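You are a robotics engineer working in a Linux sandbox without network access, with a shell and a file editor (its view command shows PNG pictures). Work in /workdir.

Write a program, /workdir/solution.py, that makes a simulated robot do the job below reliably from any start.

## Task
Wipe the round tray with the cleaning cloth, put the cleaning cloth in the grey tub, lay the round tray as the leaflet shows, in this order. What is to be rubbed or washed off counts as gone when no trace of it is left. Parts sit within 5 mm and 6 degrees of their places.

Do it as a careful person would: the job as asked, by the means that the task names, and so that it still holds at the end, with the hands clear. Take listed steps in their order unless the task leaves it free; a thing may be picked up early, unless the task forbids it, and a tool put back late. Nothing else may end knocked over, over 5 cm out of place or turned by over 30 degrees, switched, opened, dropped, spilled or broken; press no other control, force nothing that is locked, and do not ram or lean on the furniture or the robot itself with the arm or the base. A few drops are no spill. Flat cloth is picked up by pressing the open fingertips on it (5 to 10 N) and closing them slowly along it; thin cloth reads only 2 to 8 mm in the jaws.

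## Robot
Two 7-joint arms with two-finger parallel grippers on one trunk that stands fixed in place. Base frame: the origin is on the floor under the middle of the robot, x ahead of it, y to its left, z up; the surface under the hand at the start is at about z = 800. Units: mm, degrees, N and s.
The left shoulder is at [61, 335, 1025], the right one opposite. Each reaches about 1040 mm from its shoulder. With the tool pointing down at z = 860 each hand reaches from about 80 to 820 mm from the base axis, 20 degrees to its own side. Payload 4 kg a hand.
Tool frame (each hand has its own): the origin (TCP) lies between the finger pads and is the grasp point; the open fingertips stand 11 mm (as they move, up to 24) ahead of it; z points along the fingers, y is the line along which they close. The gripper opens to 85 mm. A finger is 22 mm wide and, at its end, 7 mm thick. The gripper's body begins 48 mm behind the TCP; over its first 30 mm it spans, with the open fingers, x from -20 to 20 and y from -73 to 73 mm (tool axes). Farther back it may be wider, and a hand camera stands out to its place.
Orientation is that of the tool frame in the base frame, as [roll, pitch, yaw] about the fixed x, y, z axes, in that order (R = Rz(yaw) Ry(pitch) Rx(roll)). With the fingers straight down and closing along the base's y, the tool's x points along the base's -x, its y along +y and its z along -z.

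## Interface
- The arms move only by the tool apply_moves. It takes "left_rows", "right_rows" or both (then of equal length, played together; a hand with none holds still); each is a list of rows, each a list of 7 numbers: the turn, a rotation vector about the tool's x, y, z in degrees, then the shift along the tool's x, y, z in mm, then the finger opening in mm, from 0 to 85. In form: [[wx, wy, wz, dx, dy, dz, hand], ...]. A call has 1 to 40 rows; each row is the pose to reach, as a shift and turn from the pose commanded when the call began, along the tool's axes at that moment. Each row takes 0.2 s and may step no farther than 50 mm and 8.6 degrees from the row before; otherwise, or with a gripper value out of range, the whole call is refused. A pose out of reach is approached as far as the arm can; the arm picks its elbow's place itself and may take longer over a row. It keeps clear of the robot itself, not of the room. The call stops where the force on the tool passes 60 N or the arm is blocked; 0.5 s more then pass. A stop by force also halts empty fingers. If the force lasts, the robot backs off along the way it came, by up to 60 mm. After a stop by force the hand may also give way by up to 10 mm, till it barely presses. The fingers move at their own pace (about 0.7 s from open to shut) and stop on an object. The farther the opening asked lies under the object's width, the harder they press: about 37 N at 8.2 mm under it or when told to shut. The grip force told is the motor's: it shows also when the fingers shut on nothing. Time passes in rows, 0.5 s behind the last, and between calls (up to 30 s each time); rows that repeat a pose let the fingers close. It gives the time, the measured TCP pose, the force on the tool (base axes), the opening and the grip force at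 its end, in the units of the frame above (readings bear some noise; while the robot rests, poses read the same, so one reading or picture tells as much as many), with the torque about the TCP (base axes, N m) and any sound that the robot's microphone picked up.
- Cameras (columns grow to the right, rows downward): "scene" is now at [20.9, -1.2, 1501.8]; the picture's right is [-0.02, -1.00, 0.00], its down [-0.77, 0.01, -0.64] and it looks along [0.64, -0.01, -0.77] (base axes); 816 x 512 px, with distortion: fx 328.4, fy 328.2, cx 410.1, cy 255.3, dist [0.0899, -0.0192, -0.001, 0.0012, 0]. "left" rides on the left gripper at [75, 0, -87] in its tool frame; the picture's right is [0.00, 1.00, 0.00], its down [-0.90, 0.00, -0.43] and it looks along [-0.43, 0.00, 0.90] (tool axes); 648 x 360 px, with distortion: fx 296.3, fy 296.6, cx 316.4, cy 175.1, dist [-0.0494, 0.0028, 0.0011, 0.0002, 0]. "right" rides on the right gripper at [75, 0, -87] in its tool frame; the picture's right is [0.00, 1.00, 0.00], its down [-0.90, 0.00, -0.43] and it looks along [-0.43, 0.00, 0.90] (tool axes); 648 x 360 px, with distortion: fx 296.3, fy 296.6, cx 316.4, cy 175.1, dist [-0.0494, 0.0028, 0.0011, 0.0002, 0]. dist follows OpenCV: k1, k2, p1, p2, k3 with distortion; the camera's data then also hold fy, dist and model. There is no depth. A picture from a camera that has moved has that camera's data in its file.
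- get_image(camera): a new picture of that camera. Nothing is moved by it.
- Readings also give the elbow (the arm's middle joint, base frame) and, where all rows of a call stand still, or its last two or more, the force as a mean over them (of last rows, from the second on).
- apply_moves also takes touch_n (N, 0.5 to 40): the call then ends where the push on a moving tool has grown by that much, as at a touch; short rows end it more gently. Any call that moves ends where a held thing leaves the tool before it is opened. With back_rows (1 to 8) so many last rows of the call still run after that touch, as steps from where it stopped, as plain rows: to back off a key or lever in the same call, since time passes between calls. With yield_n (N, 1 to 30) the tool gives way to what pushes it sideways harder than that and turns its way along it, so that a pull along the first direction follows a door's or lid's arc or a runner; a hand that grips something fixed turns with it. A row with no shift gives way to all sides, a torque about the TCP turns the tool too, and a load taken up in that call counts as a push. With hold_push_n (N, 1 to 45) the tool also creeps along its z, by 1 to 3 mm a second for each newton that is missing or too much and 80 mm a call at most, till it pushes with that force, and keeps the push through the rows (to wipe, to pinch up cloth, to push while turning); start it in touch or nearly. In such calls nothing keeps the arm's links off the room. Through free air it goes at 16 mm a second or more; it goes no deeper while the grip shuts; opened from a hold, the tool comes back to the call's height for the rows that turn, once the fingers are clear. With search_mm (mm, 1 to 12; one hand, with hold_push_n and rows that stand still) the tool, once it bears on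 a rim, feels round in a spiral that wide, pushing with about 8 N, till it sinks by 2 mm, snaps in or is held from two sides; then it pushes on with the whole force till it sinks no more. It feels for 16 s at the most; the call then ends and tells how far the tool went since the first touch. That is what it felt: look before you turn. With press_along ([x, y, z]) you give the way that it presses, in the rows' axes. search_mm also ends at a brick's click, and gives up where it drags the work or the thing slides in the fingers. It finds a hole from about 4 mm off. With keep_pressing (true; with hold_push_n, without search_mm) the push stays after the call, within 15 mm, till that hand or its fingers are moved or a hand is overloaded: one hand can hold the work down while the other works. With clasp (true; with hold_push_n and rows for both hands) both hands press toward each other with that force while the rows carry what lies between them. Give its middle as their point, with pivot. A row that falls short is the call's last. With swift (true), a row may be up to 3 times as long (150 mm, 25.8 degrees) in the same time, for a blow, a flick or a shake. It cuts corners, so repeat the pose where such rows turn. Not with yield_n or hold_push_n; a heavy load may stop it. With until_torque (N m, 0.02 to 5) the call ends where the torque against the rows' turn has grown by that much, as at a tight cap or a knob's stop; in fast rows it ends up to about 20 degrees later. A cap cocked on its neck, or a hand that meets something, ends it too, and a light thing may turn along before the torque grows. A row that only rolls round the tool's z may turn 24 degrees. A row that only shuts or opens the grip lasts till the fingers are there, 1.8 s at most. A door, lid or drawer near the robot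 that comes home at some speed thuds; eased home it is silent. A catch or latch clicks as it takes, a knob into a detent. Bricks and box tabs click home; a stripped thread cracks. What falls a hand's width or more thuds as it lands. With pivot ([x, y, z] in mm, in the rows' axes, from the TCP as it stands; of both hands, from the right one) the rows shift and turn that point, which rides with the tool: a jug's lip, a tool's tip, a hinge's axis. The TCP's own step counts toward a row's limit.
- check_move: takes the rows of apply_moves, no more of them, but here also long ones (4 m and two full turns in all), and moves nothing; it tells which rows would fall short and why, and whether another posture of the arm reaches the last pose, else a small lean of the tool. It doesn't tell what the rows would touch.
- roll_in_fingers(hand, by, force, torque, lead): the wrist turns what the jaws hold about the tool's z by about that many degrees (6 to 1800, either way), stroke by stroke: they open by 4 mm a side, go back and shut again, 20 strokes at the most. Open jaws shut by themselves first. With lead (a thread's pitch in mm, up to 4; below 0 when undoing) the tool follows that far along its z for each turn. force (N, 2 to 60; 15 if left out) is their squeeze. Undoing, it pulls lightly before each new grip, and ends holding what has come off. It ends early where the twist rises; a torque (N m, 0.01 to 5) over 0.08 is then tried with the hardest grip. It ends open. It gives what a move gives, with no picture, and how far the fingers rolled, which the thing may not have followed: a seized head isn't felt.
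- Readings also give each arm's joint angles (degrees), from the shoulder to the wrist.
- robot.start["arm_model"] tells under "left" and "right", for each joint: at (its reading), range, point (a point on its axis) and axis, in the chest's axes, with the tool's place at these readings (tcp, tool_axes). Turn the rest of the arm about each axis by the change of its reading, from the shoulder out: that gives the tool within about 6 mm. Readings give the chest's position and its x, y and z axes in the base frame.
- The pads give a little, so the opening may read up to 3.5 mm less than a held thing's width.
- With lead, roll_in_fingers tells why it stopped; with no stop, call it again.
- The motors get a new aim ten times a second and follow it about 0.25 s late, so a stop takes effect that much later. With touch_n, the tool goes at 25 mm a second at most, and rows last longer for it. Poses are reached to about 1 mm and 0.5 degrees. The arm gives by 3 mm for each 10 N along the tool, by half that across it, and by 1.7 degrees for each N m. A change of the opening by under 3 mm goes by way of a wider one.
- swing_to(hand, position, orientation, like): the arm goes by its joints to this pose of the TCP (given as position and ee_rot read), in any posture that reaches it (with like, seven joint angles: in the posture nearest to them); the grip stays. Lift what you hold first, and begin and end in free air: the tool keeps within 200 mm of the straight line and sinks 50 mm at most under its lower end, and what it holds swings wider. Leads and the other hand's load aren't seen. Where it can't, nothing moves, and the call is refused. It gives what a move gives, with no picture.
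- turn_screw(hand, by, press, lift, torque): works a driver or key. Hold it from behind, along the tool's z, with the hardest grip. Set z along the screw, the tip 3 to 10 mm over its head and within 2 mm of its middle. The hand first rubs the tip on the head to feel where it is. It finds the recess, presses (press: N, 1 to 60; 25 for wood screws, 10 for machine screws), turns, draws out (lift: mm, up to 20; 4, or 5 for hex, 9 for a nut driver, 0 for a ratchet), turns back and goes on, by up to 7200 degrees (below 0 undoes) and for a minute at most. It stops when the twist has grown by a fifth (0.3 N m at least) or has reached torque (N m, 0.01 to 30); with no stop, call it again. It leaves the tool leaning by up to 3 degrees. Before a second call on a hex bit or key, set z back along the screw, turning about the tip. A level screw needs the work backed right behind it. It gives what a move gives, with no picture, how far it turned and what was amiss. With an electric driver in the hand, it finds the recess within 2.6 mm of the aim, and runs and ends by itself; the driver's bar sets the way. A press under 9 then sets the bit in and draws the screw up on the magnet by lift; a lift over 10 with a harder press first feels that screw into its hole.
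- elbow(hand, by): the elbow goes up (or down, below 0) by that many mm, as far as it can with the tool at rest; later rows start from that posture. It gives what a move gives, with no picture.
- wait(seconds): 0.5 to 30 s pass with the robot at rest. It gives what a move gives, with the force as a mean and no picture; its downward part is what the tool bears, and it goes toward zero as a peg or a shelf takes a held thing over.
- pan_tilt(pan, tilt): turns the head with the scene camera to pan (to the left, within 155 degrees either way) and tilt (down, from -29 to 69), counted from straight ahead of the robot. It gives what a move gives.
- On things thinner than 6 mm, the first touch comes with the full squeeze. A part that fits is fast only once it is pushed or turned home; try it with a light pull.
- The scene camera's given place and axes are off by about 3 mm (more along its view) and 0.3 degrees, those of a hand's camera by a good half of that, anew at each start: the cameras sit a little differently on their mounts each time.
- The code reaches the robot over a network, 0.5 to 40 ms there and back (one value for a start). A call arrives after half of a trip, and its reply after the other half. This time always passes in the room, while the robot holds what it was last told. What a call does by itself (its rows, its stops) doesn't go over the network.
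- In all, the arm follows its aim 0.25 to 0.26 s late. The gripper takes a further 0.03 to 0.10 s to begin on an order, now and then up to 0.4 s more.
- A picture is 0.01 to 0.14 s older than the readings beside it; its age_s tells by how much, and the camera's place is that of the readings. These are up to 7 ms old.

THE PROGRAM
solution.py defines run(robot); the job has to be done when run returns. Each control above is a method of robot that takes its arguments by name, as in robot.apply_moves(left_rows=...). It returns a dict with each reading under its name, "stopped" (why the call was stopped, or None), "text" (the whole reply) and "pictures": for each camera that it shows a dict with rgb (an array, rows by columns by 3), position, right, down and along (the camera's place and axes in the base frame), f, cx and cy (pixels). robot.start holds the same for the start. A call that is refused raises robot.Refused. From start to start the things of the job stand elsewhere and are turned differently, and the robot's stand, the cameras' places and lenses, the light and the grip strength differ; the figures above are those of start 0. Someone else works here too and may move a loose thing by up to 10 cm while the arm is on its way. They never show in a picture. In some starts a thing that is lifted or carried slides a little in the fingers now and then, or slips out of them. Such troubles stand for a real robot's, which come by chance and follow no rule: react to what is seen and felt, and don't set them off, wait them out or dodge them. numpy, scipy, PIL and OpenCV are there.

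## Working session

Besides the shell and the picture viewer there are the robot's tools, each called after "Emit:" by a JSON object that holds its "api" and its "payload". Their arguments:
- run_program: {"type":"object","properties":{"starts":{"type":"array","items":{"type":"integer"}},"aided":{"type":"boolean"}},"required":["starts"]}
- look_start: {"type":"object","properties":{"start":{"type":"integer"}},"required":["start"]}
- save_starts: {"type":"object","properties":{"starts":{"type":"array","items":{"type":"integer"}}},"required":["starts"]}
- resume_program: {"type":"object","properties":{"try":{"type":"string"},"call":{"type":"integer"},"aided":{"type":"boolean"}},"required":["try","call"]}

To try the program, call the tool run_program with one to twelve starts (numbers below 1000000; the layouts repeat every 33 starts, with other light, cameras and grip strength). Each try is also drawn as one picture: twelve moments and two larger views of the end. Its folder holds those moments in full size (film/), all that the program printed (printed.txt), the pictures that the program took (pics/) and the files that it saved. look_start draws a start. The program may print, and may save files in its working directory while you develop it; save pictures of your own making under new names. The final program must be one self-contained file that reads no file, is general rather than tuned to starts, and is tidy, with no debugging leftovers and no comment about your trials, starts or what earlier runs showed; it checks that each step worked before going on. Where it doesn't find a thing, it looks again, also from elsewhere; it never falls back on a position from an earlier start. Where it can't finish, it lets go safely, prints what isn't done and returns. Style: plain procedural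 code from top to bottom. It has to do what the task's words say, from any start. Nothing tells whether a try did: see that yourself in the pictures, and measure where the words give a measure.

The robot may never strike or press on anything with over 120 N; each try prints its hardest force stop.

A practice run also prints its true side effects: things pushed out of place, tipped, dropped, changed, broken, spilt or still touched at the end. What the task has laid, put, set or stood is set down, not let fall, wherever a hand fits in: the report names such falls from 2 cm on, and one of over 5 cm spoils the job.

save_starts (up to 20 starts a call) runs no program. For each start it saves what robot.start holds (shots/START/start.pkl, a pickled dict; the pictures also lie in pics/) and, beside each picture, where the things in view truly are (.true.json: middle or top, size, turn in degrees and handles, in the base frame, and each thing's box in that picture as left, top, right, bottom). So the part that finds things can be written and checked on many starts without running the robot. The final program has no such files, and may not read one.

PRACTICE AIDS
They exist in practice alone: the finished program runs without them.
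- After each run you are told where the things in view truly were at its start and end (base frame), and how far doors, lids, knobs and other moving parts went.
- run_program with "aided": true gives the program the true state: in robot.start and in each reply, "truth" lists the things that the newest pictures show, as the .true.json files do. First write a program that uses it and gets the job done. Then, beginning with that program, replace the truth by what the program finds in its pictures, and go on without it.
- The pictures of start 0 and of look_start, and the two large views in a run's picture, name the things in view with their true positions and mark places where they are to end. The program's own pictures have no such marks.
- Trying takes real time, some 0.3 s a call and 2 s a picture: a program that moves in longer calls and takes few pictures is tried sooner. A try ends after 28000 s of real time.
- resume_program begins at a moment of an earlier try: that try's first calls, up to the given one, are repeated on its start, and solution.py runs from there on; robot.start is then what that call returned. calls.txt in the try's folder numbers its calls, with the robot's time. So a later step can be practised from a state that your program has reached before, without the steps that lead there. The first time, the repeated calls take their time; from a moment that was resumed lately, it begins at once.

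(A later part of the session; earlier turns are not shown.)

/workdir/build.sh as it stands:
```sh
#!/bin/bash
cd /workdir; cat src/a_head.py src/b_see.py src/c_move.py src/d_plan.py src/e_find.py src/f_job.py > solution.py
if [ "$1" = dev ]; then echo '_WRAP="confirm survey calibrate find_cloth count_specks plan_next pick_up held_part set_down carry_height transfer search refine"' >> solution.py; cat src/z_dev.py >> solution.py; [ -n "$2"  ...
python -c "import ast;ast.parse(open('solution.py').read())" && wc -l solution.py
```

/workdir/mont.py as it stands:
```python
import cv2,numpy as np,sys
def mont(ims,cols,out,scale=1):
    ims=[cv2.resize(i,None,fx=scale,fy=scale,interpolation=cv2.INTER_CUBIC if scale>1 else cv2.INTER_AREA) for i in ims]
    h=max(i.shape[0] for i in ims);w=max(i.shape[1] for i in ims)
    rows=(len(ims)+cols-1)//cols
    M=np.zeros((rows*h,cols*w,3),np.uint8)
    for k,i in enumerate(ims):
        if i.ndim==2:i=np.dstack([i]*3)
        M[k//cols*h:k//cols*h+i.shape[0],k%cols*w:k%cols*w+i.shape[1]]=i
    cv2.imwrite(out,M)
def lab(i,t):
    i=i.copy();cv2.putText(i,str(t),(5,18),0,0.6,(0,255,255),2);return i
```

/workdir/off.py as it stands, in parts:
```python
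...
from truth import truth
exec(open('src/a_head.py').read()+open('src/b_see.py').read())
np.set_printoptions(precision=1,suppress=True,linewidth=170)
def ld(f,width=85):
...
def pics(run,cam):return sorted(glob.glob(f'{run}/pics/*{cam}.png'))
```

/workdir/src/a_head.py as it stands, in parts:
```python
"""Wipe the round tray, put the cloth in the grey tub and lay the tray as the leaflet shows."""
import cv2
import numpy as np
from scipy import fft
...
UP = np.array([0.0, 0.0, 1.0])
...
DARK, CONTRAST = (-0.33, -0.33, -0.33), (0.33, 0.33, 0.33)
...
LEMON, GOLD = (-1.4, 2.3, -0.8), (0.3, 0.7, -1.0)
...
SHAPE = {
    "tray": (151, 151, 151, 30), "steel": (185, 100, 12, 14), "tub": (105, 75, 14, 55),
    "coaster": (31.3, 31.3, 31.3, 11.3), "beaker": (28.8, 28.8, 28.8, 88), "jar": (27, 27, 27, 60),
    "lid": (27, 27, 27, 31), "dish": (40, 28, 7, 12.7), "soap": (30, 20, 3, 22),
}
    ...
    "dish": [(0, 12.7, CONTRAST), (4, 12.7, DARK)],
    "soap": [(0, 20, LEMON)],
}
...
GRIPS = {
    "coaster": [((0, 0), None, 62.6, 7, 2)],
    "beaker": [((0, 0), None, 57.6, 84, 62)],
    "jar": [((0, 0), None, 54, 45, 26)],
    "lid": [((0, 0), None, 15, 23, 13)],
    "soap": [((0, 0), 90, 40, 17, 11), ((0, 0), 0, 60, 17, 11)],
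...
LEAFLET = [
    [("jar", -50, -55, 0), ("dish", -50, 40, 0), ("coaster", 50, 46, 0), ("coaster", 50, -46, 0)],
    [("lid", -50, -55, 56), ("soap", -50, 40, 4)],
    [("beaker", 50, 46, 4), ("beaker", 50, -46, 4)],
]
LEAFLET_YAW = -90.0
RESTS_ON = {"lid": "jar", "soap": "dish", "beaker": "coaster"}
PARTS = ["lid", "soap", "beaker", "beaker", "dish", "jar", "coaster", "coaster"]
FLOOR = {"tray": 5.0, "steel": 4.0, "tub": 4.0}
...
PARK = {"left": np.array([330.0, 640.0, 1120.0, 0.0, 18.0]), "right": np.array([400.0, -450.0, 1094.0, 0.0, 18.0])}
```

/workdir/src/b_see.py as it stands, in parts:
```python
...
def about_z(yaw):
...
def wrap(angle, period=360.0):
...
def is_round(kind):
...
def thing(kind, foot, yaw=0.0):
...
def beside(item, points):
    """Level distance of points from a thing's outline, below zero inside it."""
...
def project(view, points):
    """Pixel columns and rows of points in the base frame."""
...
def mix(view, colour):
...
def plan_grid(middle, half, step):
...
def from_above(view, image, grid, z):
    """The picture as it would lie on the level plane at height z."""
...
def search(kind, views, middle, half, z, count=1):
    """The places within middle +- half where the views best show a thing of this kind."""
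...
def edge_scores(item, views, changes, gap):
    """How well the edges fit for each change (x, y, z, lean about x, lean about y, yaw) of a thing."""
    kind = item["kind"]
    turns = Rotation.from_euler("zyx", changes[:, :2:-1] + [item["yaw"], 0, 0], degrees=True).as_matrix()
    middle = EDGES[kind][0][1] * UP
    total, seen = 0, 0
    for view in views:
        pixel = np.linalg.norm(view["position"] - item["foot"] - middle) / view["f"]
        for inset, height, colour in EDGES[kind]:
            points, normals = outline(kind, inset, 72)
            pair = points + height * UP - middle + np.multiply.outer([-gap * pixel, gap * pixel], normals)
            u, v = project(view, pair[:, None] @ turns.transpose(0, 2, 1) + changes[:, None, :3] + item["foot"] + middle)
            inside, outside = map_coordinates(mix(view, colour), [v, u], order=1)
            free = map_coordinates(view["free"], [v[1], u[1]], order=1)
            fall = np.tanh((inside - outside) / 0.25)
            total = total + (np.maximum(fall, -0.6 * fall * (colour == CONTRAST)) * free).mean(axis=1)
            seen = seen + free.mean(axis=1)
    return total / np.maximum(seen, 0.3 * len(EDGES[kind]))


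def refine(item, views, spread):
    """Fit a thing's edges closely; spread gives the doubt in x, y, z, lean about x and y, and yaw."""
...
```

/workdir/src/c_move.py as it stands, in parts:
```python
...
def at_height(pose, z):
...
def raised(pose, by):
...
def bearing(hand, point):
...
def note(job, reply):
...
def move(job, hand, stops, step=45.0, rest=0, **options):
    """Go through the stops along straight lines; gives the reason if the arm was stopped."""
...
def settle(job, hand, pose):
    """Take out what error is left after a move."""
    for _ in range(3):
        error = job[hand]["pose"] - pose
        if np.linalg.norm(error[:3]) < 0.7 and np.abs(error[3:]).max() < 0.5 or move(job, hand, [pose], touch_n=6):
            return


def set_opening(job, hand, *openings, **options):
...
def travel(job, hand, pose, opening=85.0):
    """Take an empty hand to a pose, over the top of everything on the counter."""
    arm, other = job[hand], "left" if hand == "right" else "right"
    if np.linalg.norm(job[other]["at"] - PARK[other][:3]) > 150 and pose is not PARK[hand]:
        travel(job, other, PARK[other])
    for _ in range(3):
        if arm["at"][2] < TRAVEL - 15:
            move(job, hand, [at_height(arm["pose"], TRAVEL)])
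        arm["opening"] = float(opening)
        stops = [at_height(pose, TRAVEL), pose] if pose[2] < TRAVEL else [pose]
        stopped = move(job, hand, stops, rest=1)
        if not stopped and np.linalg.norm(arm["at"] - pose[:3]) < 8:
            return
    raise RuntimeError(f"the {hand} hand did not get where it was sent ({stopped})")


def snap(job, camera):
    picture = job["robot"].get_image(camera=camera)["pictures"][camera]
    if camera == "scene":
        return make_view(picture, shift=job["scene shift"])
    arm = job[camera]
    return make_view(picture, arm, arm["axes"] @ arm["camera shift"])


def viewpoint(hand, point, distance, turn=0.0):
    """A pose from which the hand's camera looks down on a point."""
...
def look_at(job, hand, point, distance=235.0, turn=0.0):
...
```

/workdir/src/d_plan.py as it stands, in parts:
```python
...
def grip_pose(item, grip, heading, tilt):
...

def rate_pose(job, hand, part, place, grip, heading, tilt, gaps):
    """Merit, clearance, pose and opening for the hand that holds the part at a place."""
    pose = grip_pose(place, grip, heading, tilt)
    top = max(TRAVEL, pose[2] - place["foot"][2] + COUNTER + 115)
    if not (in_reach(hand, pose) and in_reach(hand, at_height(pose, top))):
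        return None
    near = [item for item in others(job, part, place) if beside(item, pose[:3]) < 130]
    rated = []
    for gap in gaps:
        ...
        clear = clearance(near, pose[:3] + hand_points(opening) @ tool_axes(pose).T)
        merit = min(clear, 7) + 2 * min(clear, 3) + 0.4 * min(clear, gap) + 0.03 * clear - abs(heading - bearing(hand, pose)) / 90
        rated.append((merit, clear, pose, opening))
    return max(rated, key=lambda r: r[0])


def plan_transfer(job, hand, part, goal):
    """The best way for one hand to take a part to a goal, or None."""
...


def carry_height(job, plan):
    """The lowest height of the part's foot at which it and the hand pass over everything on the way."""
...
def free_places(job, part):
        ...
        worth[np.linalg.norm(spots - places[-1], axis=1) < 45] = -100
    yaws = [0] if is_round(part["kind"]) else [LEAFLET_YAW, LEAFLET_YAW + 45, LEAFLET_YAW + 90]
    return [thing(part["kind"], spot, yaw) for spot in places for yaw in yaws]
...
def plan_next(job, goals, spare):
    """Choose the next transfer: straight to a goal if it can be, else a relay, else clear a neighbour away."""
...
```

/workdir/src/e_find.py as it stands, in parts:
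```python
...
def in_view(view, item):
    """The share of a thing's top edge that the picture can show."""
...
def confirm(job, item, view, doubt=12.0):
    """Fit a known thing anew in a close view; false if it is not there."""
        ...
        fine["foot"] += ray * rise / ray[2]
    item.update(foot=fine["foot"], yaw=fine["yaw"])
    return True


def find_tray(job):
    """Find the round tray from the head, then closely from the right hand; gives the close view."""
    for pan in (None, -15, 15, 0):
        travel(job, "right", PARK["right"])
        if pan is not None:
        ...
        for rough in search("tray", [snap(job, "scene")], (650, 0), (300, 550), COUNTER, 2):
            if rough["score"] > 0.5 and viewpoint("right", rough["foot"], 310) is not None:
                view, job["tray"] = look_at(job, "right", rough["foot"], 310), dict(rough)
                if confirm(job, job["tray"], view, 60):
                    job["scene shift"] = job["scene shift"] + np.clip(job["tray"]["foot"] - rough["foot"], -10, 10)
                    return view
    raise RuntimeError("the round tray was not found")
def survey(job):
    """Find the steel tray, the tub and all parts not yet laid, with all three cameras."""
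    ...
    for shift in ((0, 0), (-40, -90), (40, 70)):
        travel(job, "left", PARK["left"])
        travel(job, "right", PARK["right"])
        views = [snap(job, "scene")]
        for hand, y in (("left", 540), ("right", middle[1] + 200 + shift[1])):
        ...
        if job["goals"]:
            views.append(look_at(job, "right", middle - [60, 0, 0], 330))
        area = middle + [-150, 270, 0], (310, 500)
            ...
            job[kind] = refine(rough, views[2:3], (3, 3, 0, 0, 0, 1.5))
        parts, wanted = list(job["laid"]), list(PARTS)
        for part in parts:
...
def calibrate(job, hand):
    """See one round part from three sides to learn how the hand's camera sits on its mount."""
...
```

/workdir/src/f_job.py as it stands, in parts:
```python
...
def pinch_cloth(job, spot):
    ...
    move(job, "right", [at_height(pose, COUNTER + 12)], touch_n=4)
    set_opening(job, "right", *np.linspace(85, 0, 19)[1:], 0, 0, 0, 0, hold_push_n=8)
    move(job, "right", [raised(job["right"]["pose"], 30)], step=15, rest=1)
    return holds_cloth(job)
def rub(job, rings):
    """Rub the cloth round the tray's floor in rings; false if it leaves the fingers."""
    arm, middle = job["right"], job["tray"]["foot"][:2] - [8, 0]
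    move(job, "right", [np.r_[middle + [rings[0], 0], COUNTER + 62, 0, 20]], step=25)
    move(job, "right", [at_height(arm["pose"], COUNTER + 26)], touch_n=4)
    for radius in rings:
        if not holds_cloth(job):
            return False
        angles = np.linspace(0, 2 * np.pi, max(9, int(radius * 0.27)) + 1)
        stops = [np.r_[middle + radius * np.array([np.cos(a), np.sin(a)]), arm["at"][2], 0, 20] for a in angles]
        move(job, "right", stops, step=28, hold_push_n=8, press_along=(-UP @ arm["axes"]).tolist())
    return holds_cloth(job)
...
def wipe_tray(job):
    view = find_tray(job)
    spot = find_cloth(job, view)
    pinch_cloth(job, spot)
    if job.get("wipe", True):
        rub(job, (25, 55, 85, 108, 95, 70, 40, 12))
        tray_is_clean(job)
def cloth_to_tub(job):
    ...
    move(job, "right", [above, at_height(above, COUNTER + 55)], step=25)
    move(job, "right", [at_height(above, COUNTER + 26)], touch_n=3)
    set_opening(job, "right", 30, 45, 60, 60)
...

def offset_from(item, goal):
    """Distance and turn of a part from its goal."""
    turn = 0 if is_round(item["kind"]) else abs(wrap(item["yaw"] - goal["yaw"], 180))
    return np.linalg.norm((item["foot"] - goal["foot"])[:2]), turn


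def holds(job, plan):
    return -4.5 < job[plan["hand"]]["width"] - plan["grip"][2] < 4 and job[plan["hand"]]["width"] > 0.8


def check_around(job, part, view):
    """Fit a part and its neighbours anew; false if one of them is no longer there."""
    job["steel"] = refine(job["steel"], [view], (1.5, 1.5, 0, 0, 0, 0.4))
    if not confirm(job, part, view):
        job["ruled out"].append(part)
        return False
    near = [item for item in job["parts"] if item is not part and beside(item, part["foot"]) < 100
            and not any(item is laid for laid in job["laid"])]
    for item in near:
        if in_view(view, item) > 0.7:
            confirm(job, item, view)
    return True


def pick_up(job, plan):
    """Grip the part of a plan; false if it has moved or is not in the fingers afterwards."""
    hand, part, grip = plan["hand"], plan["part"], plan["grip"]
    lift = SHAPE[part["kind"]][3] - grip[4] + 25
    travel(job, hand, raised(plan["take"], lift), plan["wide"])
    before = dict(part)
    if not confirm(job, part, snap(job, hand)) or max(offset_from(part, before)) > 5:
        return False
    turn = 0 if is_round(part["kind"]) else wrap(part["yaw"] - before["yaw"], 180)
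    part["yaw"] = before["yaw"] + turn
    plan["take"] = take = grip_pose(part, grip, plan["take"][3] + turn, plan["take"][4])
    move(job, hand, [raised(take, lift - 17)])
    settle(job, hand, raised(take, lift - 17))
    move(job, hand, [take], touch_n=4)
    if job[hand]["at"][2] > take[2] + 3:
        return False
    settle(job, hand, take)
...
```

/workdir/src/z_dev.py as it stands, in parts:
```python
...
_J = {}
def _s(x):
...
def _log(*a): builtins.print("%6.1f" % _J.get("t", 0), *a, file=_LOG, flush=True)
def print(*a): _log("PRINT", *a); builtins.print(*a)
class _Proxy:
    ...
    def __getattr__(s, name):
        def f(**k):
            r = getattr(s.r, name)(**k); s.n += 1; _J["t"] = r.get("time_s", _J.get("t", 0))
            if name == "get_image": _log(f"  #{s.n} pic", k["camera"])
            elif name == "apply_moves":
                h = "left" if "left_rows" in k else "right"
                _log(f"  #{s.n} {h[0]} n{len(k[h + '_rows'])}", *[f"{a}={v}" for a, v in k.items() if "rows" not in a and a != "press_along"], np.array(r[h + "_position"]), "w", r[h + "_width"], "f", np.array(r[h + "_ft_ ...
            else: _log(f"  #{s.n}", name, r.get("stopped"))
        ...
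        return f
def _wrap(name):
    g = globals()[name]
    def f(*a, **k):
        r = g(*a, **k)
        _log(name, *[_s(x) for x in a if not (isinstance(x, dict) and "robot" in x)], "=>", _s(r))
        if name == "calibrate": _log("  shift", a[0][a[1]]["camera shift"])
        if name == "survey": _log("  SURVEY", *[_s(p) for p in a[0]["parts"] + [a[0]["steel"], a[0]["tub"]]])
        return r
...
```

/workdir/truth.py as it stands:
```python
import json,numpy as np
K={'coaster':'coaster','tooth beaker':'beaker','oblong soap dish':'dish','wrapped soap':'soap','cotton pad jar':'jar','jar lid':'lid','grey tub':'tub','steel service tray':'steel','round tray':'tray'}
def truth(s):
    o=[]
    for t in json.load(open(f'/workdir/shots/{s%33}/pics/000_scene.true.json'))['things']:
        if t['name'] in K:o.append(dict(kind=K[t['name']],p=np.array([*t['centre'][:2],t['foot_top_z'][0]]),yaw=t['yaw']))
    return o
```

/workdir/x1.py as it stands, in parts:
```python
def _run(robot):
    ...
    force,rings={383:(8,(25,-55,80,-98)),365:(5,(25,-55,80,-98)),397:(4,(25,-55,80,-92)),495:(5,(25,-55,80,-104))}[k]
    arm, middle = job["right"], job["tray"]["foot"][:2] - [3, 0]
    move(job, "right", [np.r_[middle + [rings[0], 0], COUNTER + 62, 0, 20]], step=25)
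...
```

View /workdir/v/m.png

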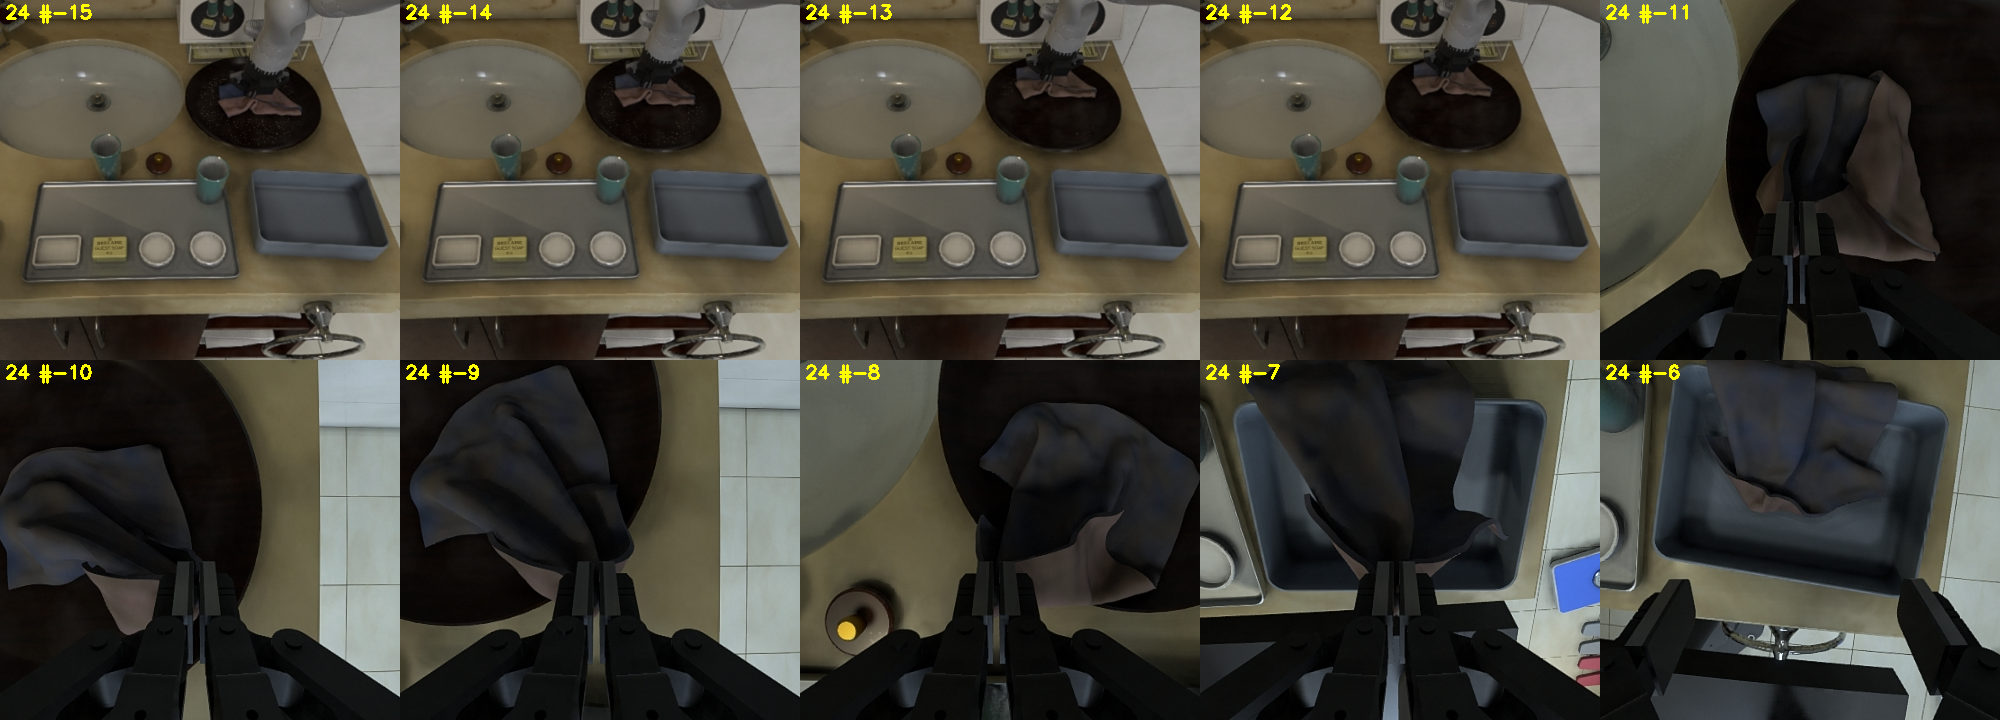

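```bash
cd /workdir
cat > x2.py <<'E'
def _run(robot):
    job = {"robot": robot, "scene shift": np.zeros(3), "parts": [], "laid": [], "goals": [], "ruled out": []}
    for hand, heading in (("left", -180), ("right", 180)):
        job[hand] = {"pose": np.array([0.0, 0, 0, heading, 0]), "opening": 85.0, "camera shift": np.zeros(3)}
    note(job, robot.start)
    arm=job['right']
    for P in ([640,-200,960,90,0],[740,-100,960,12,15]):
        P=np.array(P,float);travel(job,'right',P)
        cmd=arm['at'].copy()
        for d in ([0,0,0],[0,0,0],[1,0,0],[1,0,0],[1,0,0],[-1,0,0],[-1,0,0],[0,1,0],[0,1,0],[0,-1,0],[0,-1,0],[0,-1,0],[0,0,-3],[0,0,-3],[0,0,-10],[0,0,10],[0,0,-10],[0,0,10],[0,0,-10],[0,0,0],[2,0,0],[0,0,-10]):
            d=np.array(d,float);cmd+=d
            note(job,robot.apply_moves(right_rows=[[0,0,0,*(d@arm['axes']).tolist(),85]]))
            _log('E',d,arm['at']-cmd,(arm['pose']-P)[3:])
E
./build.sh dev x2.py
```

```text
889 solution.py
```

Emit:
{"api": "run_program", "payload": {"starts": [24], "aided": true}}

```text
start 24: the program ran to its end; ended at 45 s after 48 calls; force stops 0; side effects: none; picture: runs/013_start24/film.png
truly, at the start (base frame, mm): cleaning cloth middle [686.0, -246.0, 818.0]; round tray middle [692.0, -245.0, 815.0], turned -90.0 degrees; cloth tub top [397.0, -301.0, 804.0], turned -94.0 degrees; coaster middle [339.0, -20.0, 810.0], turned -90.0 degrees; tooth beaker middle [455.0, -124.0, 848.0], turned 39.0 degrees; coaster middle [339.0, -110.0, 810.0], turned -90.0 degrees; tooth beaker middle [515.0, 72.0, 844.0], turned 149.0 degrees; oblong soap dish middle [339.0, 155.0, 810.0], turned -90.0 degrees; wrapped soap middle [339.0, 63.0, 815.0], turned -90.0 degrees; cotton pad jar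 middle [366.0, 296.0, 830.0], turned -16.0 degrees; jar lid middle [530.0, -30.0, 815.0], turned -175.0 degrees; grey tub middle [397.0, -301.0, 827.0], turned -94.0 degrees; steel service tray middle [385.0, 25.0, 807.0], turned -90.0 degrees
truly, at the end (base frame, mm): cleaning cloth middle [686.0, -246.0, 818.0]; round tray middle [692.0, -245.0, 815.0], turned -90.0 degrees; cloth tub top [397.0, -301.0, 804.0], turned -94.0 degrees; coaster middle [339.0, -20.0, 810.0], turned -90.0 degrees; tooth beaker middle [455.0, -124.0, 848.0], turned 39.0 degrees; coaster middle [339.0, -110.0, 810.0], turned -90.0 degrees; tooth beaker middle [515.0, 72.0, 844.0], turned 149.0 degrees; oblong soap dish middle [339.0, 155.0, 810.0], turned -90.0 degrees; wrapped soap middle [339.0, 63.0, 815.0], turned -90.0 degrees; cotton pad jar middle [366.0, 296.0, 830.0], turned -16.0 degrees; jar lid middle [530.0, -30.0, 815.0], turned -175.0 degrees; shower cap sachet middle [906.0, -194.0, 808.0]; leaflet middle [932.0, -260.0, 967.0], turned -90.0 degrees; amenity box lid middle [938.0, -260.0, 859.0], turned to -0.0 degrees (shut 0.0, open 100.0); amenity box middle [945.0, -260.0, 828.0], turned -90.0 degrees; cotton buds sachet middle [909.0, -330.0, 808.0]
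truly, parts that move: amenity box lid turns from 0 (shut) to 100 (open) degrees: -0 at the start, -0 to -0 on the way, -0 at the end
```

```bash
cd /workdir && grep " E " runs/013_start24/log.txt | cut -c10- | pr -2 -t -w 130
```

```text
[0. 0. 0.] [-0.3  0.1  0.3] [-0.  0.]				 [0. 0. 0.] [ 0.  -0.4	0.3] [ 0.2 -0.1]
[0. 0. 0.] [-0.3  0.   0.3] [-0.  0.]				 [0. 0. 0.] [ 0.  -0.4	0.3] [ 0.2 -0.1]
[1. 0. 0.] [-1.3  0.1  0.2] [-0.  0.]				 [1. 0. 0.] [-0.1 -0.5 -0.5] [ 0.3 -0.1]
[1. 0. 0.] [-0.5 -0.2  0.5] [-0.  0.]				 [1. 0. 0.] [-0.3 -0.5 -0.8] [ 0.2 -0.1]
[1. 0. 0.] [-0.5  0.7  0.5] [-0.  0.]				 [1. 0. 0.] [ 0.1  0.5 -0.3] [ 0.3 -0.1]
[-1.  0.  0.] [-0.9 -0.1  0.3] [-0.  0.]			 [-1.  0.  0.] [-0.3  0.3 -0.3] [ 0.2 -0. ]
[-1.  0.  0.] [-0.9 -0.1  0.6] [-0.  0.]			 [-1.  0.  0.] [ 0.5  0.4 -0.8] [ 0.2 -0.1]
[0. 1. 0.] [-1.7  0.1  0.7] [-0.  0.]				 [0. 1. 0.] [ 0.4  0.6 -0.9] [ 0.2 -0.1]
[0. 1. 0.] [-1.9  1.4  1.6] [0.1 0. ]				 [0. 1. 0.] [ 0.2  0.4 -0.2] [ 0.2 -0.1]
[ 0. -1.  0.] [-1.   0.2  1.2] [-0.  0.]			 [ 0. -1.  0.] [ 0.4  0.4 -0.3] [ 0.3 -0.1]
[ 0. -1.  0.] [-0.9  0.	  1.3] [-0.  0.]			 [ 0. -1.  0.] [ 0.5  0.2 -0.4] [ 0.2 -0.1]
[ 0. -1.  0.] [-0.9  1.1  1.4] [-0.  0.]			 [ 0. -1.  0.] [ 0.6  0.2 -0.1] [ 0.2 -0.1]
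[ 0.  0. -3.] [-0.7 -0.4  1.9] [-0.  0.]			 [ 0.  0. -3.] [ 0.2  0.  -0.5] [ 0.2 -0.1]
[ 0.  0. -3.] [-0.8  0.1  1. ] [-0.  0.]			 [ 0.  0. -3.] [ 1.   0.1 -1. ] [ 0.2 -0.1]
[  0.	0. -10.] [-0.7	0.6  0.9] [-0.	0.]			 [  0.	 0. -10.] [ 0.6 -0.9  0. ] [ 0.2 -0.1]
[ 0.  0. 10.] [-0.2  0.2  1.5] [0.  0.1]			 [ 0.  0. 10.] [-0.8  1.3 -0.7] [ 0.3 -0.1]
[  0.	0. -10.] [-0.2 -1.   0.8] [0. 0.]			 [  0.	 0. -10.] [-0.7	 1.2 -0.5] [ 0.2 -0.1]
[ 0.  0. 10.] [-0.2  1.2  1. ] [0.  0.1]			 [ 0.  0. 10.] [-0.9  1.  -0.9] [ 0.3 -0.2]
[  0.	0. -10.] [-1.3	0.   1.1] [0. 0.]			 [  0.	 0. -10.] [-0.7 -0.2 -0.4] [ 0.2 -0.1]
[0. 0. 0.] [-1.5  0.2  1.3] [0. 0.]				 [0. 0. 0.] [-0.6  0.1	0. ] [ 0.2 -0.1]
[2. 0. 0.] [-2.4  0.3  1.1] [0. 0.]				 [2. 0. 0.] [-0.7  0.2 -0.3] [ 0.2 -0.1]
[  0.	0. -10.] [-2.3	1.2  1. ] [0. 0.]			 [  0.	 0. -10.] [0.5 1.1 0.3] [ 0.2 -0. ]
```

```bash
cd /workdir && python - <<'E'
s=open('src/b_see.py').read()
s=s.replace('''            pair = points + height * UP - middle + np''','''            if colour == LEMON:  # a block's outline runs along its foot on the side that faces the camera
                toward = (view["position"] - item["foot"]) @ about_z(item["yaw"]) - points
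                height = np.where((toward * normals).sum(axis=1, keepdims=True) > 0, 3, height)
            pair = points + height * UP - middle + np''')
open('src/b_see.py','w').write(s)
E
cat > t5.py <<'E'
from off import *
from mont import *
ims=[]
for s in [0,2,4,5,9,11,15,19,21,26,27,31]:
    run=f'runs/010_start{s}';t=[t for t in truth(s) if t['kind']=='soap'][0]
    for v in [ld(f) for f in pics(run,'right')[3:]+pics(run,'left')[1:]]:
        u,w=project(v,t['p'])
        if not(150<u<500 and 50<w<200):continue
        c=search('soap',[v],t['p'],(12,12),t['p'][2])[0];r=refine(c,[v],(1.5,1.5,2,0,0,3))
        yaw=t['yaw']+wrap(r['yaw']-t['yaw'],180)
        g=plan_grid((0,0),(24,17),.5)@about_z(yaw).T+r['foot']
        f=from_above(v,mix(v,DARK),g,22);ims.append(cv2.resize(np.rot90(from_above(v,v['rgb'][:,:,::-1],g,22)),None,fx=1.5,fy=1.5))
        ink=f-cv2.morphologyEx(f,cv2.MORPH_OPEN,np.ones((15,15),np.uint8))
        p=ink.mean(0);y=np.arange(-34,35)*.5
        print(s,(r['foot']-t['p']),'%.1f %.2f'%(yaw-t['yaw'],r['score']),'mom %.3f'%((p*np.sign(y)).sum()/p.sum()),(100*p[2::4]).round().astype(int))
mont(ims,10,'v/m.png')
E
python t5.py
```

```text
0 [ 2.9  0.9 -2. ] 0.1 0.50 mom 0.213 [ 0  2  3  1  0  9 13 11  3  0 16 16 15  3  3  3  6]
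0 [ 2.6  1.5 -3.7] 0.9 0.47 mom 0.161 [ 1  3  4  1  0  9 14 13  4  1 15 18 17  4  3  3  5]
2 [0.9 1.4 3.5] 0.5 0.40 mom 0.165 [ 2  4  5  2  0  9 18 14  5  1 18 24 21  5  3  3  2]
4 [ 1.  -1.7 -4.7] 0.7 0.50 mom 0.136 [ 0  3  4  0  0 11 15 15  3  0 17 19 18  3  3  3  3]
4 [ 0.3 -1.  -5.2] 0.5 0.47 mom 0.129 [ 1  3  4  1  0  9 14 13  4  0 13 17 17  5  3  3  3]
5 [-1.4  1.4 -1.9] 0.2 0.53 mom 0.204 [ 1  4  6  2  0  9 14 11  8  0 21 22 21  9  3  3  3]
5 [-1.4  3.7 -4.1] 0.3 0.49 mom 0.215 [ 0  3  4  1  0  7 15 13 12  0 16 22 22 15  3  3  3]
9 [-0.2  0.4 -0.1] -0.2 0.44 mom 0.118 [ 5  2  4  1  0  8 16 14  7  0 21 22 20  5  4  4  2]
9 [0.4 0.5 0.8] -0.5 0.48 mom 0.079 [ 2  2  3  1  1 11 16 14  2  1 21 19 16  2  3  3  1]
9 [ 0.1 -0.2 -1.5] -0.5 0.49 mom 0.110 [ 1  4  4  1  0 16 17 17  2  1 22 22 19  3  4  4  1]
11 [ 1.9 -0.2 -2.7] 0.1 0.52 mom 0.209 [ 1  3  4  1  1 15 17 14  3  0 23 23 22  4  3  3  6]
11 [ 1.6  1.4 -2.9] 0.1 0.38 mom 0.193 [ 1  3  4  1  0 13 17 15  4  0 22 22 21  4  3  3  5]
11 [ 0.8  1.6 -0.8] -0.4 0.55 mom 0.207 [ 0  2  4  2  0  2 12 14  8  1  8 19 18  8  2  2  3]
15 [ 0.7 -1.4  2.8] -0.3 0.55 mom 0.204 [ 0  5  6  2  0 11 15 13  5  0 23 24 22  6  4  3  5]
15 [-2.7  1.4 -2.7] -0.2 0.38 mom 0.165 [ 1  4  4  1  0 12 16 14  6  0 19 21 19  8  3  3  3]
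15 [ 0.3  0.5 -0.1] -0.0 0.52 mom 0.204 [ 1  4  4  1  0 15 18 16  3  0 25 24 22  5  4  4  4]
19 [0.8 2.5 1.4] -0.4 0.47 mom 0.097 [ 3  3  4  1  0 12 17 15  3  0 22 22 20  3  4  5  2]
19 [2.  2.  4.3] -0.3 0.50 mom 0.040 [ 8  2  4  2  0  7 16 14  6  0 19 20 18  3  4  4  1]
21 [-0.4 -0.7  0.4] 1.2 0.50 mom 0.228 [ 0  1  5  4  1  1 13 11  9  0  7 17 16 10  3  3  3]
26 [-0.7 -1.1 -3.7] -0.7 0.50 mom 0.203 [ 0  2  5  2  1  4 17 16 15  0 12 22 22 14  3  4  5]
26 [-0.1 -0.7 -4.6] -0.5 0.47 mom 0.188 [ 0  3  4  1  0 13 16 14  3  0 21 21 20  4  3  3  6]
27 [-0.8  0.6 -1.2] 0.0 0.55 mom 0.208 [ 0  4  6  2  0 11 18 15  6  0 27 27 25  6  4  4  5]
27 [-1.4  2.1 -4.4] 0.1 0.49 mom 0.181 [ 1  4  6  1  0 12 19 16  9  0 25 26 24  9  4  4  3]
31 [ 1.1 -3.7 -1.3] -0.2 0.53 mom 0.197 [ 0  2  6  2  1  5 19 18 18  0 16 25 25 16  3  3  4]
31 [ 1.4 -3.  -2.4] 0.1 0.50 mom 0.192 [ 1  3  5  1  1 12 18 16  6  0 25 26 23  6  3  3  6]
```

```bash
cd /workdir && python - <<'E'
s=open('src/a_head.py').read()
s=s.replace('("lid", -50, -55, 56), ("soap", -50, 40, 4)','("lid", -50, -55, 52.7), ("soap", -50, 40, 5)').replace('("beaker", 50, 46, 4), ("beaker", 50, -46, 4)','("beaker", 50, 46, 5), ("beaker", 50, -46, 5)').replace('(0, 20, LEMON)','(0.2, 19.5, LEMON)')
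s=s.replace('import cv2\n','from itertools import product\n\nimport cv2\n')
open('src/a_head.py','w').write(s)

s=open('src/c_move.py').read()
s=s.replace('''    for _ in range(3):
        error = job[hand]["pose"] - pose
        if np.linalg.norm(error[:3]) < 0.7 and np.abs(error[3:]).max() < 0.5 or''','''    for _ in range(2):
        error = job[hand]["pose"] - pose
        if np.abs(error[:3]).max() < 1.1 and np.abs(error[3:]).max() < 0.7 or''').replace('< 106','< 120')
open('src/c_move.py','w').write(s)

s=open('src/d_plan.py').read()
i=s.index('def plan_transfer');j=s.index('def carry_height')
s=s[:i]+'''def best_pose(job, hand, part, place, grip, side, tilt, gaps, turns):
    """The best rated way to have the part in this grip at a place, or None."""
    rated = []
    for turn in turns:
        turned, ahead = dict(place, yaw=place["yaw"] + turn), bearing(hand, place["foot"])
        for heading in range(0, 360, 12) if side is None else [turned["yaw"] + grip[1] + side]:
            rated += rate_poses(job, hand, part, turned, grip, ahead + wrap(heading - ahead), tilt, gaps)
    return max((r for r in rated if r[1] > 1), key=lambda r: r[0], default=None)


def plan_transfer(job, hand, part, goal):
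    """The best way for one hand to take a part to a goal, or None."""
    best, kind = None, part["kind"]
    for grip in GRIPS[kind]:
        pinch = grip[2] < 10
        for side, tilt in product([None] if is_round(kind) else [90, -90], (0, 6) if pinch else (0, 8, 15, 22, 30)):
            put = best_pose(job, hand, part, goal, grip, side, tilt, (3,), (0, 180) if kind == "dish" else (0,))
            take = put and best_pose(job, hand, part, part, grip, side, tilt, (3, 5.5, 9), (0,))
            if take:
                merit = take[0] + put[0] - tilt / 12 - 10 * pinch
                if best is None or merit > best["merit"]:
                    best = {"merit": merit, "clear": min(take[1], put[1]), "hand": hand, "part": part, "goal": goal,
                            "grip": grip, "take": take[2], "wide": take[3], "put": put[2], "loose": put[3]}
    return best


'''+s[j:]
s=s.replace('def rate_pose(','def rate_poses(').replace('''at_height(pose, top))):
        return None''','''at_height(pose, top))):
        return []''').replace('''    return max(rated, key=lambda r: r[0])


def best''','''    return rated


def best''').replace('abs(heading - bearing(hand, pose)) / 90','((heading - bearing(hand, pose)) / 80) ** 2')
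s=s.replace('[LEAFLET_YAW, LEAFLET_YAW + 45, LEAFLET_YAW + 90]','LEAFLET_YAW + np.array([0, 45, -45, 90, -90])')
open('src/d_plan.py','w').write(s)

s=open('src/e_find.py').read()
s=s.replace('''    item.update(foot=fine["foot"], yaw=fine["yaw"])
    return True
''','''    item.update(foot=fine["foot"], yaw=item["yaw"] + wrap(fine["yaw"] - item["yaw"], 180))
    return True


def read_print(soap, view):
    """Set the soap's yaw so that its print reads upright: the upper line of it is the bolder one."""
    grid = soap["foot"] + plan_grid((0, 0), (23, 14), 0.5) @ about_z(soap["yaw"]).T
    flat = from_above(view, mix(view, DARK), grid, SHAPE["soap"][3])
    ink = (flat - cv2.morphologyEx(flat, cv2.MORPH_OPEN, np.ones((15, 15), np.uint8))).mean(axis=0)
    if ink[8:28].sum() > ink[29:49].sum():
        soap["yaw"] += 180


def look_at_tray(job):
    ahead = about_z(bearing("right", job["tray"]["foot"])) @ [30, 0, 0]
    return look_at(job, "right", job["tray"]["foot"] + ahead, 335)
''').replace('''            if rough["score"] > 0.5 and viewpoint("right", rough["foot"], 310) is not None:
                view, job["tray"] = look_at(job, "right", rough["foot"], 310), dict(rough)
                if confirm(job, job["tray"], view, 60):
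                    job["scene shift"] = job["scene shift"] + np.clip(job["tray"]["foot"] - rough["foot"], -10, 10)
                    return view''','''            if rough["score"] > 0.5 and viewpoint("right", rough["foot"], 335) is not None:
                job["tray"] = dict(rough)
                if confirm(job, job["tray"], look_at_tray(job), 110):
                    job["scene shift"] = job["scene shift"] + np.clip(job["tray"]["foot"] - rough["foot"], -10, 10)
                    return''').replace('; gives the close view."""','."""').replace('look_at(job, "right", middle - [60, 0, 0], 330)','look_at_tray(job)')
s=s.replace('''        parts, wanted = list(job["laid"]), list(PARTS)''','''        parts, wanted = [part for part in job["parts"] if "goal" in part], list(PARTS)''')
s=s.replace('''        travel(job, "left", PARK["left"])
        travel(job, "right", PARK["right"])
''','''        park(job, "left")
        park(job, "right")
''').replace('travel(job, "right", PARK["right"])','park(job, "right")')
open('src/e_find.py','w').write(s)

s=open('src/c_move.py').read()
s=s.replace('''    if np.linalg.norm(job[other]["at"] - PARK[other][:3]) > 150 and pose is not PARK[hand]:
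        travel(job, other, PARK[other])
''','''    if np.linalg.norm(job[other]["at"] - PARK[other][:3]) > 150 and pose is not PARK[hand]:
        park(job, other)
''').replace('''def snap(''','''def park(job, hand):
    if np.linalg.norm(job[hand]["pose"] - PARK[hand]) > 10:
        travel(job, hand, PARK[hand])


def snap(''')
open('src/c_move.py','w').write(s)

s=open('src/f_job.py').read()
s=s.replace('''    set_opening(job, "right", *np.linspace(85, 0, 19)[1:], 0, 0, 0, 0, hold_push_n=8)
''','''    for _ in range(6):
        if not set_opening(job, "right", *np.arange(job["right"]["width"] - 4.7, 0, -4.7), 0, 0, 0, 0, hold_push_n=8):
            break
''').replace('- [8, 0]','- [3, 0]').replace('''        angles = np.linspace(0, 2 * np.pi, max(9, int(radius * 0.27)) + 1)
''','''        angles = np.linspace(0, 2 * np.pi, max(9, int(radius * 0.23)) + 1) * (-1) ** index
''').replace('for radius in rings:','for index, radius in enumerate(rings):').replace('step=28, hold_push_n=8','step=30, hold_push_n=6').replace('COUNTER + 26)], touch_n=4)','COUNTER + 26)], touch_n=3)')
s=s.replace('''    view = find_tray(job)
''','''    view = look_at_tray(job)
    confirm(job, job["tray"], view, 110)
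''').replace('(25, 55, 85, 108, 95, 70, 40, 12)','(25, 55, 80, 99, 92, 67, 40, 12)')
i=s.index('def offset_from')
s=s[:i]+'''def offset_from(item, goal):
    """Level distance and turn of a part from a place."""
    turn = 0 if is_round(item["kind"]) else abs(wrap(item["yaw"] - goal["yaw"], 180))
    return np.linalg.norm((item["foot"] - goal["foot"])[:2]), turn


def holds(job, hand):
    return job[hand]["width"] > job[hand]["opening"] + 1.5 and job[hand]["load"] is not None


def check_around(job, part, view):
    """Fit a part and its neighbours anew; false if the part is not there."""
    job["steel"] = refine(job["steel"], [view], (1.5, 1.5, 0, 0, 0, 0.4))
    if not confirm(job, part, view):
        job["ruled out"].append(part)
        return False
    if part["kind"] == "soap":
        read_print(part, view)
    for item in job["parts"]:
        if item is not part and "goal" not in item and beside(item, part["foot"]) < 100 and in_view(view, item) > 0.7:
            confirm(job, item, view)
    return True


def pick_up(job, plan):
    """Grip the part of a plan; false if it has moved or is not in the fingers afterwards."""
    hand, part, grip = plan["hand"], plan["part"], plan["grip"]
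    lift = SHAPE[part["kind"]][3] - grip[4] + 25
    travel(job, hand, raised(plan["take"], lift), plan["wide"])
    before = dict(part)
    if not confirm(job, part, snap(job, hand)) or max(offset_from(part, before)) > 5:
        return False
    turn = 0 if is_round(part["kind"]) else part["yaw"] - before["yaw"]
    plan["take"] = take = grip_pose(part, grip, plan["take"][3] + turn, plan["take"][4])
    move(job, hand, [raised(take, lift - 17)], touch_n=4)
    settle(job, hand, raised(take, lift - 17))
    move(job, hand, [take], touch_n=4)
    if job[hand]["at"][2] > take[2] + 3:
        return False
    settle(job, hand, take)
    set_opening(job, hand, *[max(grip[2] - 12, 0)] * 3)
    plan["take"] = job[hand]["pose"].copy()
    if not max(grip[2] - 4.5, 1.5) < job[hand]["width"] < grip[2] + 4:
        return False
    job[hand]["load"] = plan
    return True


def held_part(job, plan):
    """Where the part in the fingers is now, as the hand's camera sees it."""
    arm, part = job[plan["hand"]], plan["part"]
    turn = arm["pose"][3] - plan["take"][3]
    expected = thing(part["kind"], arm["at"] + about_z(turn) @ (part["foot"] - plan["take"][:3]), part["yaw"] + turn)
    view = snap(job, plan["hand"])
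    rough = search(part["kind"], [view], expected["foot"], (12, 12), expected["foot"][2])[0]
    job["expected"] = expected
    if rough["score"] < 0.4:
        return expected
    return refine(dict(rough, yaw=expected["yaw"]), [view], (1.5, 1.5, 2, 0, 0, 1))


def let_go(job, hand, opening):
    job[hand]["load"] = None
    set_opening(job, hand, *np.linspace(job[hand]["width"], opening, 3)[1:], opening)
    move(job, hand, [raised(job[hand]["pose"], 40)], step=15)


def set_down(job, plan):
    """Carry the held part to its goal and set it down; false if it was lost on the way."""
    hand, part, goal = plan["hand"], plan["part"], plan["goal"]
    arm = job[hand]
    carry = carry_height(job, plan) + plan["take"][2] - part["foot"][2]
    move(job, hand, [raised(plan["take"], 15)], step=8)
    if holds(job, hand):
        move(job, hand, [at_height(plan["take"], carry), at_height(plan["put"], carry), raised(plan["put"], 18)], step=30, rest=1)
    for attempt in range(3):
        if not holds(job, hand):
            return False
        held = held_part(job, plan)
        turn = 0 if is_round(part["kind"]) else wrap(goal["yaw"] - held["yaw"], 180)
        put = np.r_[goal["foot"] + about_z(turn) @ (arm["at"] - held["foot"]), arm["pose"][3] + turn, arm["pose"][4]]
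        settle(job, hand, raised(put, 12))
        move(job, hand, [raised(put, -9)], step=3, touch_n=3)
        error = arm["at"] - put[:3]
        if attempt == 2 or np.linalg.norm(error[:2]) < 1.8 and error[2] < 4:
            break
        move(job, hand, [raised(arm["pose"], 12)], rest=1)
    held_part(job, plan)
    part.update(foot=goal["foot"].copy(), yaw=goal["yaw"])
    let_go(job, hand, plan["loose"])
    return True


def transfer(job, plan):
    """Carry out one plan; false if things have to be looked for again."""
    hand, part = plan["hand"], plan["part"]
    if not job[hand]["camera shift"].any():
        calibrate(job, hand)
    if not check_around(job, part, look_at(job, hand, part["foot"])):
        return False
    plan = plan_transfer(job, hand, part, plan["goal"])
    if plan is None:
        return True
    if not (pick_up(job, plan) and set_down(job, plan)):
        let_go(job, hand, plan["wide"])
        return False
    job["ruled out"] = []
    return confirm(job, part, look_at(job, hand, part["foot"]))


def lay_tray(job):
    confirm(job, job["tray"], look_at_tray(job), 110)
    for stage in LEAFLET:
        goals = [thing(kind, job["tray"]["foot"] + [x, y, z + FLOOR["tray"]], LEAFLET_YAW) for kind, x, y, z in stage]
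        for goal, part in product(goals, job["parts"]):
            if part["kind"] == RESTS_ON.get(goal["kind"]) and offset_from(part, goal)[0] < 10:
                goal["foot"][:2] = part["foot"][:2]
        job["goals"] += goals
        for _ in range(3 * len(goals) + 2):
            plan = plan_next(job, goals, [part for part in job["parts"] if "goal" not in part]) if goals else None
            if plan is None:
                break
            if not transfer(job, plan):
                survey(job)
            elif any(plan["goal"] is goal for goal in goals) and max(offset_from(plan["part"], plan["goal"])) < 3.5:
                goals = [goal for goal in goals if goal is not plan["goal"]]
                plan["part"]["goal"] = plan["goal"]
    look_at_tray(job)


def run(robot):
    job = {"robot": robot, "scene shift": np.zeros(3), "parts": [], "goals": [], "ruled out": []}
    for hand, heading in (("left", -180), ("right", 180)):
        job[hand] = {"pose": np.array([0.0, 0, 0, heading, 0]), "opening": 85.0, "camera shift": np.zeros(3), "load": None}
    note(job, robot.start)
    park(job, "left")
    find_tray(job)
    survey(job)
    calibrate(job, "right")
    wipe_tray(job)
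    cloth_to_tub(job)
    lay_tray(job)
    park(job, "right")
'''
open('src/f_job.py','w').write(s)

s=open('src/z_dev.py').read()
s=s.replace('''if name == "get_image": _log(f"  #{s.n} pic", k["camera"])''','''if name == "get_image": _log(f"  #{s.n} pic", k["camera"]); _J["truth"] = r.get("truth")''')
s=s.replace('''        r = g(*a, **k)
''','''        r = g(*a, **k)
        if name == "held_part": _log("  EXP", _s(a[0].get("expected")), _tr(a[0].get("expected")), "FIT", _tr(r))
        if name == "confirm" and r: _log("  CONF", _tr(a[1]))
''').replace('def _wrap(','''_K = {'coaster':'coaster','tooth beaker':'beaker','oblong soap dish':'dish','wrapped soap':'soap','cotton pad jar':'jar','jar lid':'lid','grey tub':'tub','steel service tray':'steel','round tray':'tray'}
def _tr(x):
    T = [t for t in _J.get("truth") or [] if x and _K.get(t["name"]) == x["kind"]]
    if not T: return ""
    t = min(T, key=lambda t: np.linalg.norm(np.array(t["centre"][:2]) - x["foot"][:2]))
    return f"{x['kind']} err {x['foot'] + UP * SHAPE[x['kind']][3] / 2 - t['centre']} tilt {t.get('tilt')}" + ("" if is_round(x["kind"]) else f" dyaw {wrap(x['yaw'] - t['yaw']):.1f}")
def _wrap(''').replace('r["stopped"] or ""','(r["stopped"] or "").replace("the force on the tool changed by as much as was asked", "TOUCH").split("; the comm")[0]').replace('''r.get("sound", "") or "", ''','')
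open('src/z_dev.py','w').write(s)
E
sed -i 's/ search refine"/"/' build.sh; ./build.sh dev; export OMP_NUM_THREADS=1; (timeout 550 python t4.py $(seq 0 16) >/tmp/a &  timeout 550 python t4.py $(seq 17 32) >/tmp/b; wait); cat /tmp/a /tmp/b | grep -o "^..\|[LR]*>*\(so\|diP\) [^|]*|\|FAIL" | tr '\n' ' '
```

```text
926 solution.py
 0 L>diP t0 h76/-45 c10| so t0 h89/89 c11|  1 so t0 h-1/-90 c30|  2 L>so t0 h-56/0 c11| so t0 h90/90 c11|  3 so t0 h90/90 c11|  4 so t0 h3/90 c30|  5 so t30 h29/0 c3|  6 so t0 h89/89 c11|  7 so t22 h89/90 c5|  8 L>diP t0 h-22/0 c8| so t0 h0/-90 c30|  9 L>so t0 h-10/-135 c8| so t0 h134/90 c11| 10 so t15 h135/-90 c8| 11 L>diP t6 h-16/0 c7| so t22 h96/90 c22| 12 L>so t0 h52/-90 c11| so t0 h90/90 c11| 13 so t0 h-1/89 c17| 14 so t8 h105/-90 c29| 15 so t8 h91/90 c11| 16 L>so t0 h80/-135 c8| so t0 h134/90 c11| 17 L>so t0 h-28/44 c8| so t0 h45/90 c11| 18 so t0 h90/89 c11| 19 so t8 h-78/90 c6| 20 so t0 h45/-90 c16| 21 so t8 h86/90 c5| 22 so t0 h20/-90 c7| 23 so t0 h89/90 c11| 24 so t0 h90/90 c11| 25 so t0 h90/90 c11| 26 so t0 h95/90 c25| 27 so t0 h89/90 c11| 28 so t0 h90/90 c11| 29 so t0 h92/-90 c17| 30 so t0 h79/-90 c6| 31 so t8 h81/90 c16| 32 so t0 h37/89 c7| 
```

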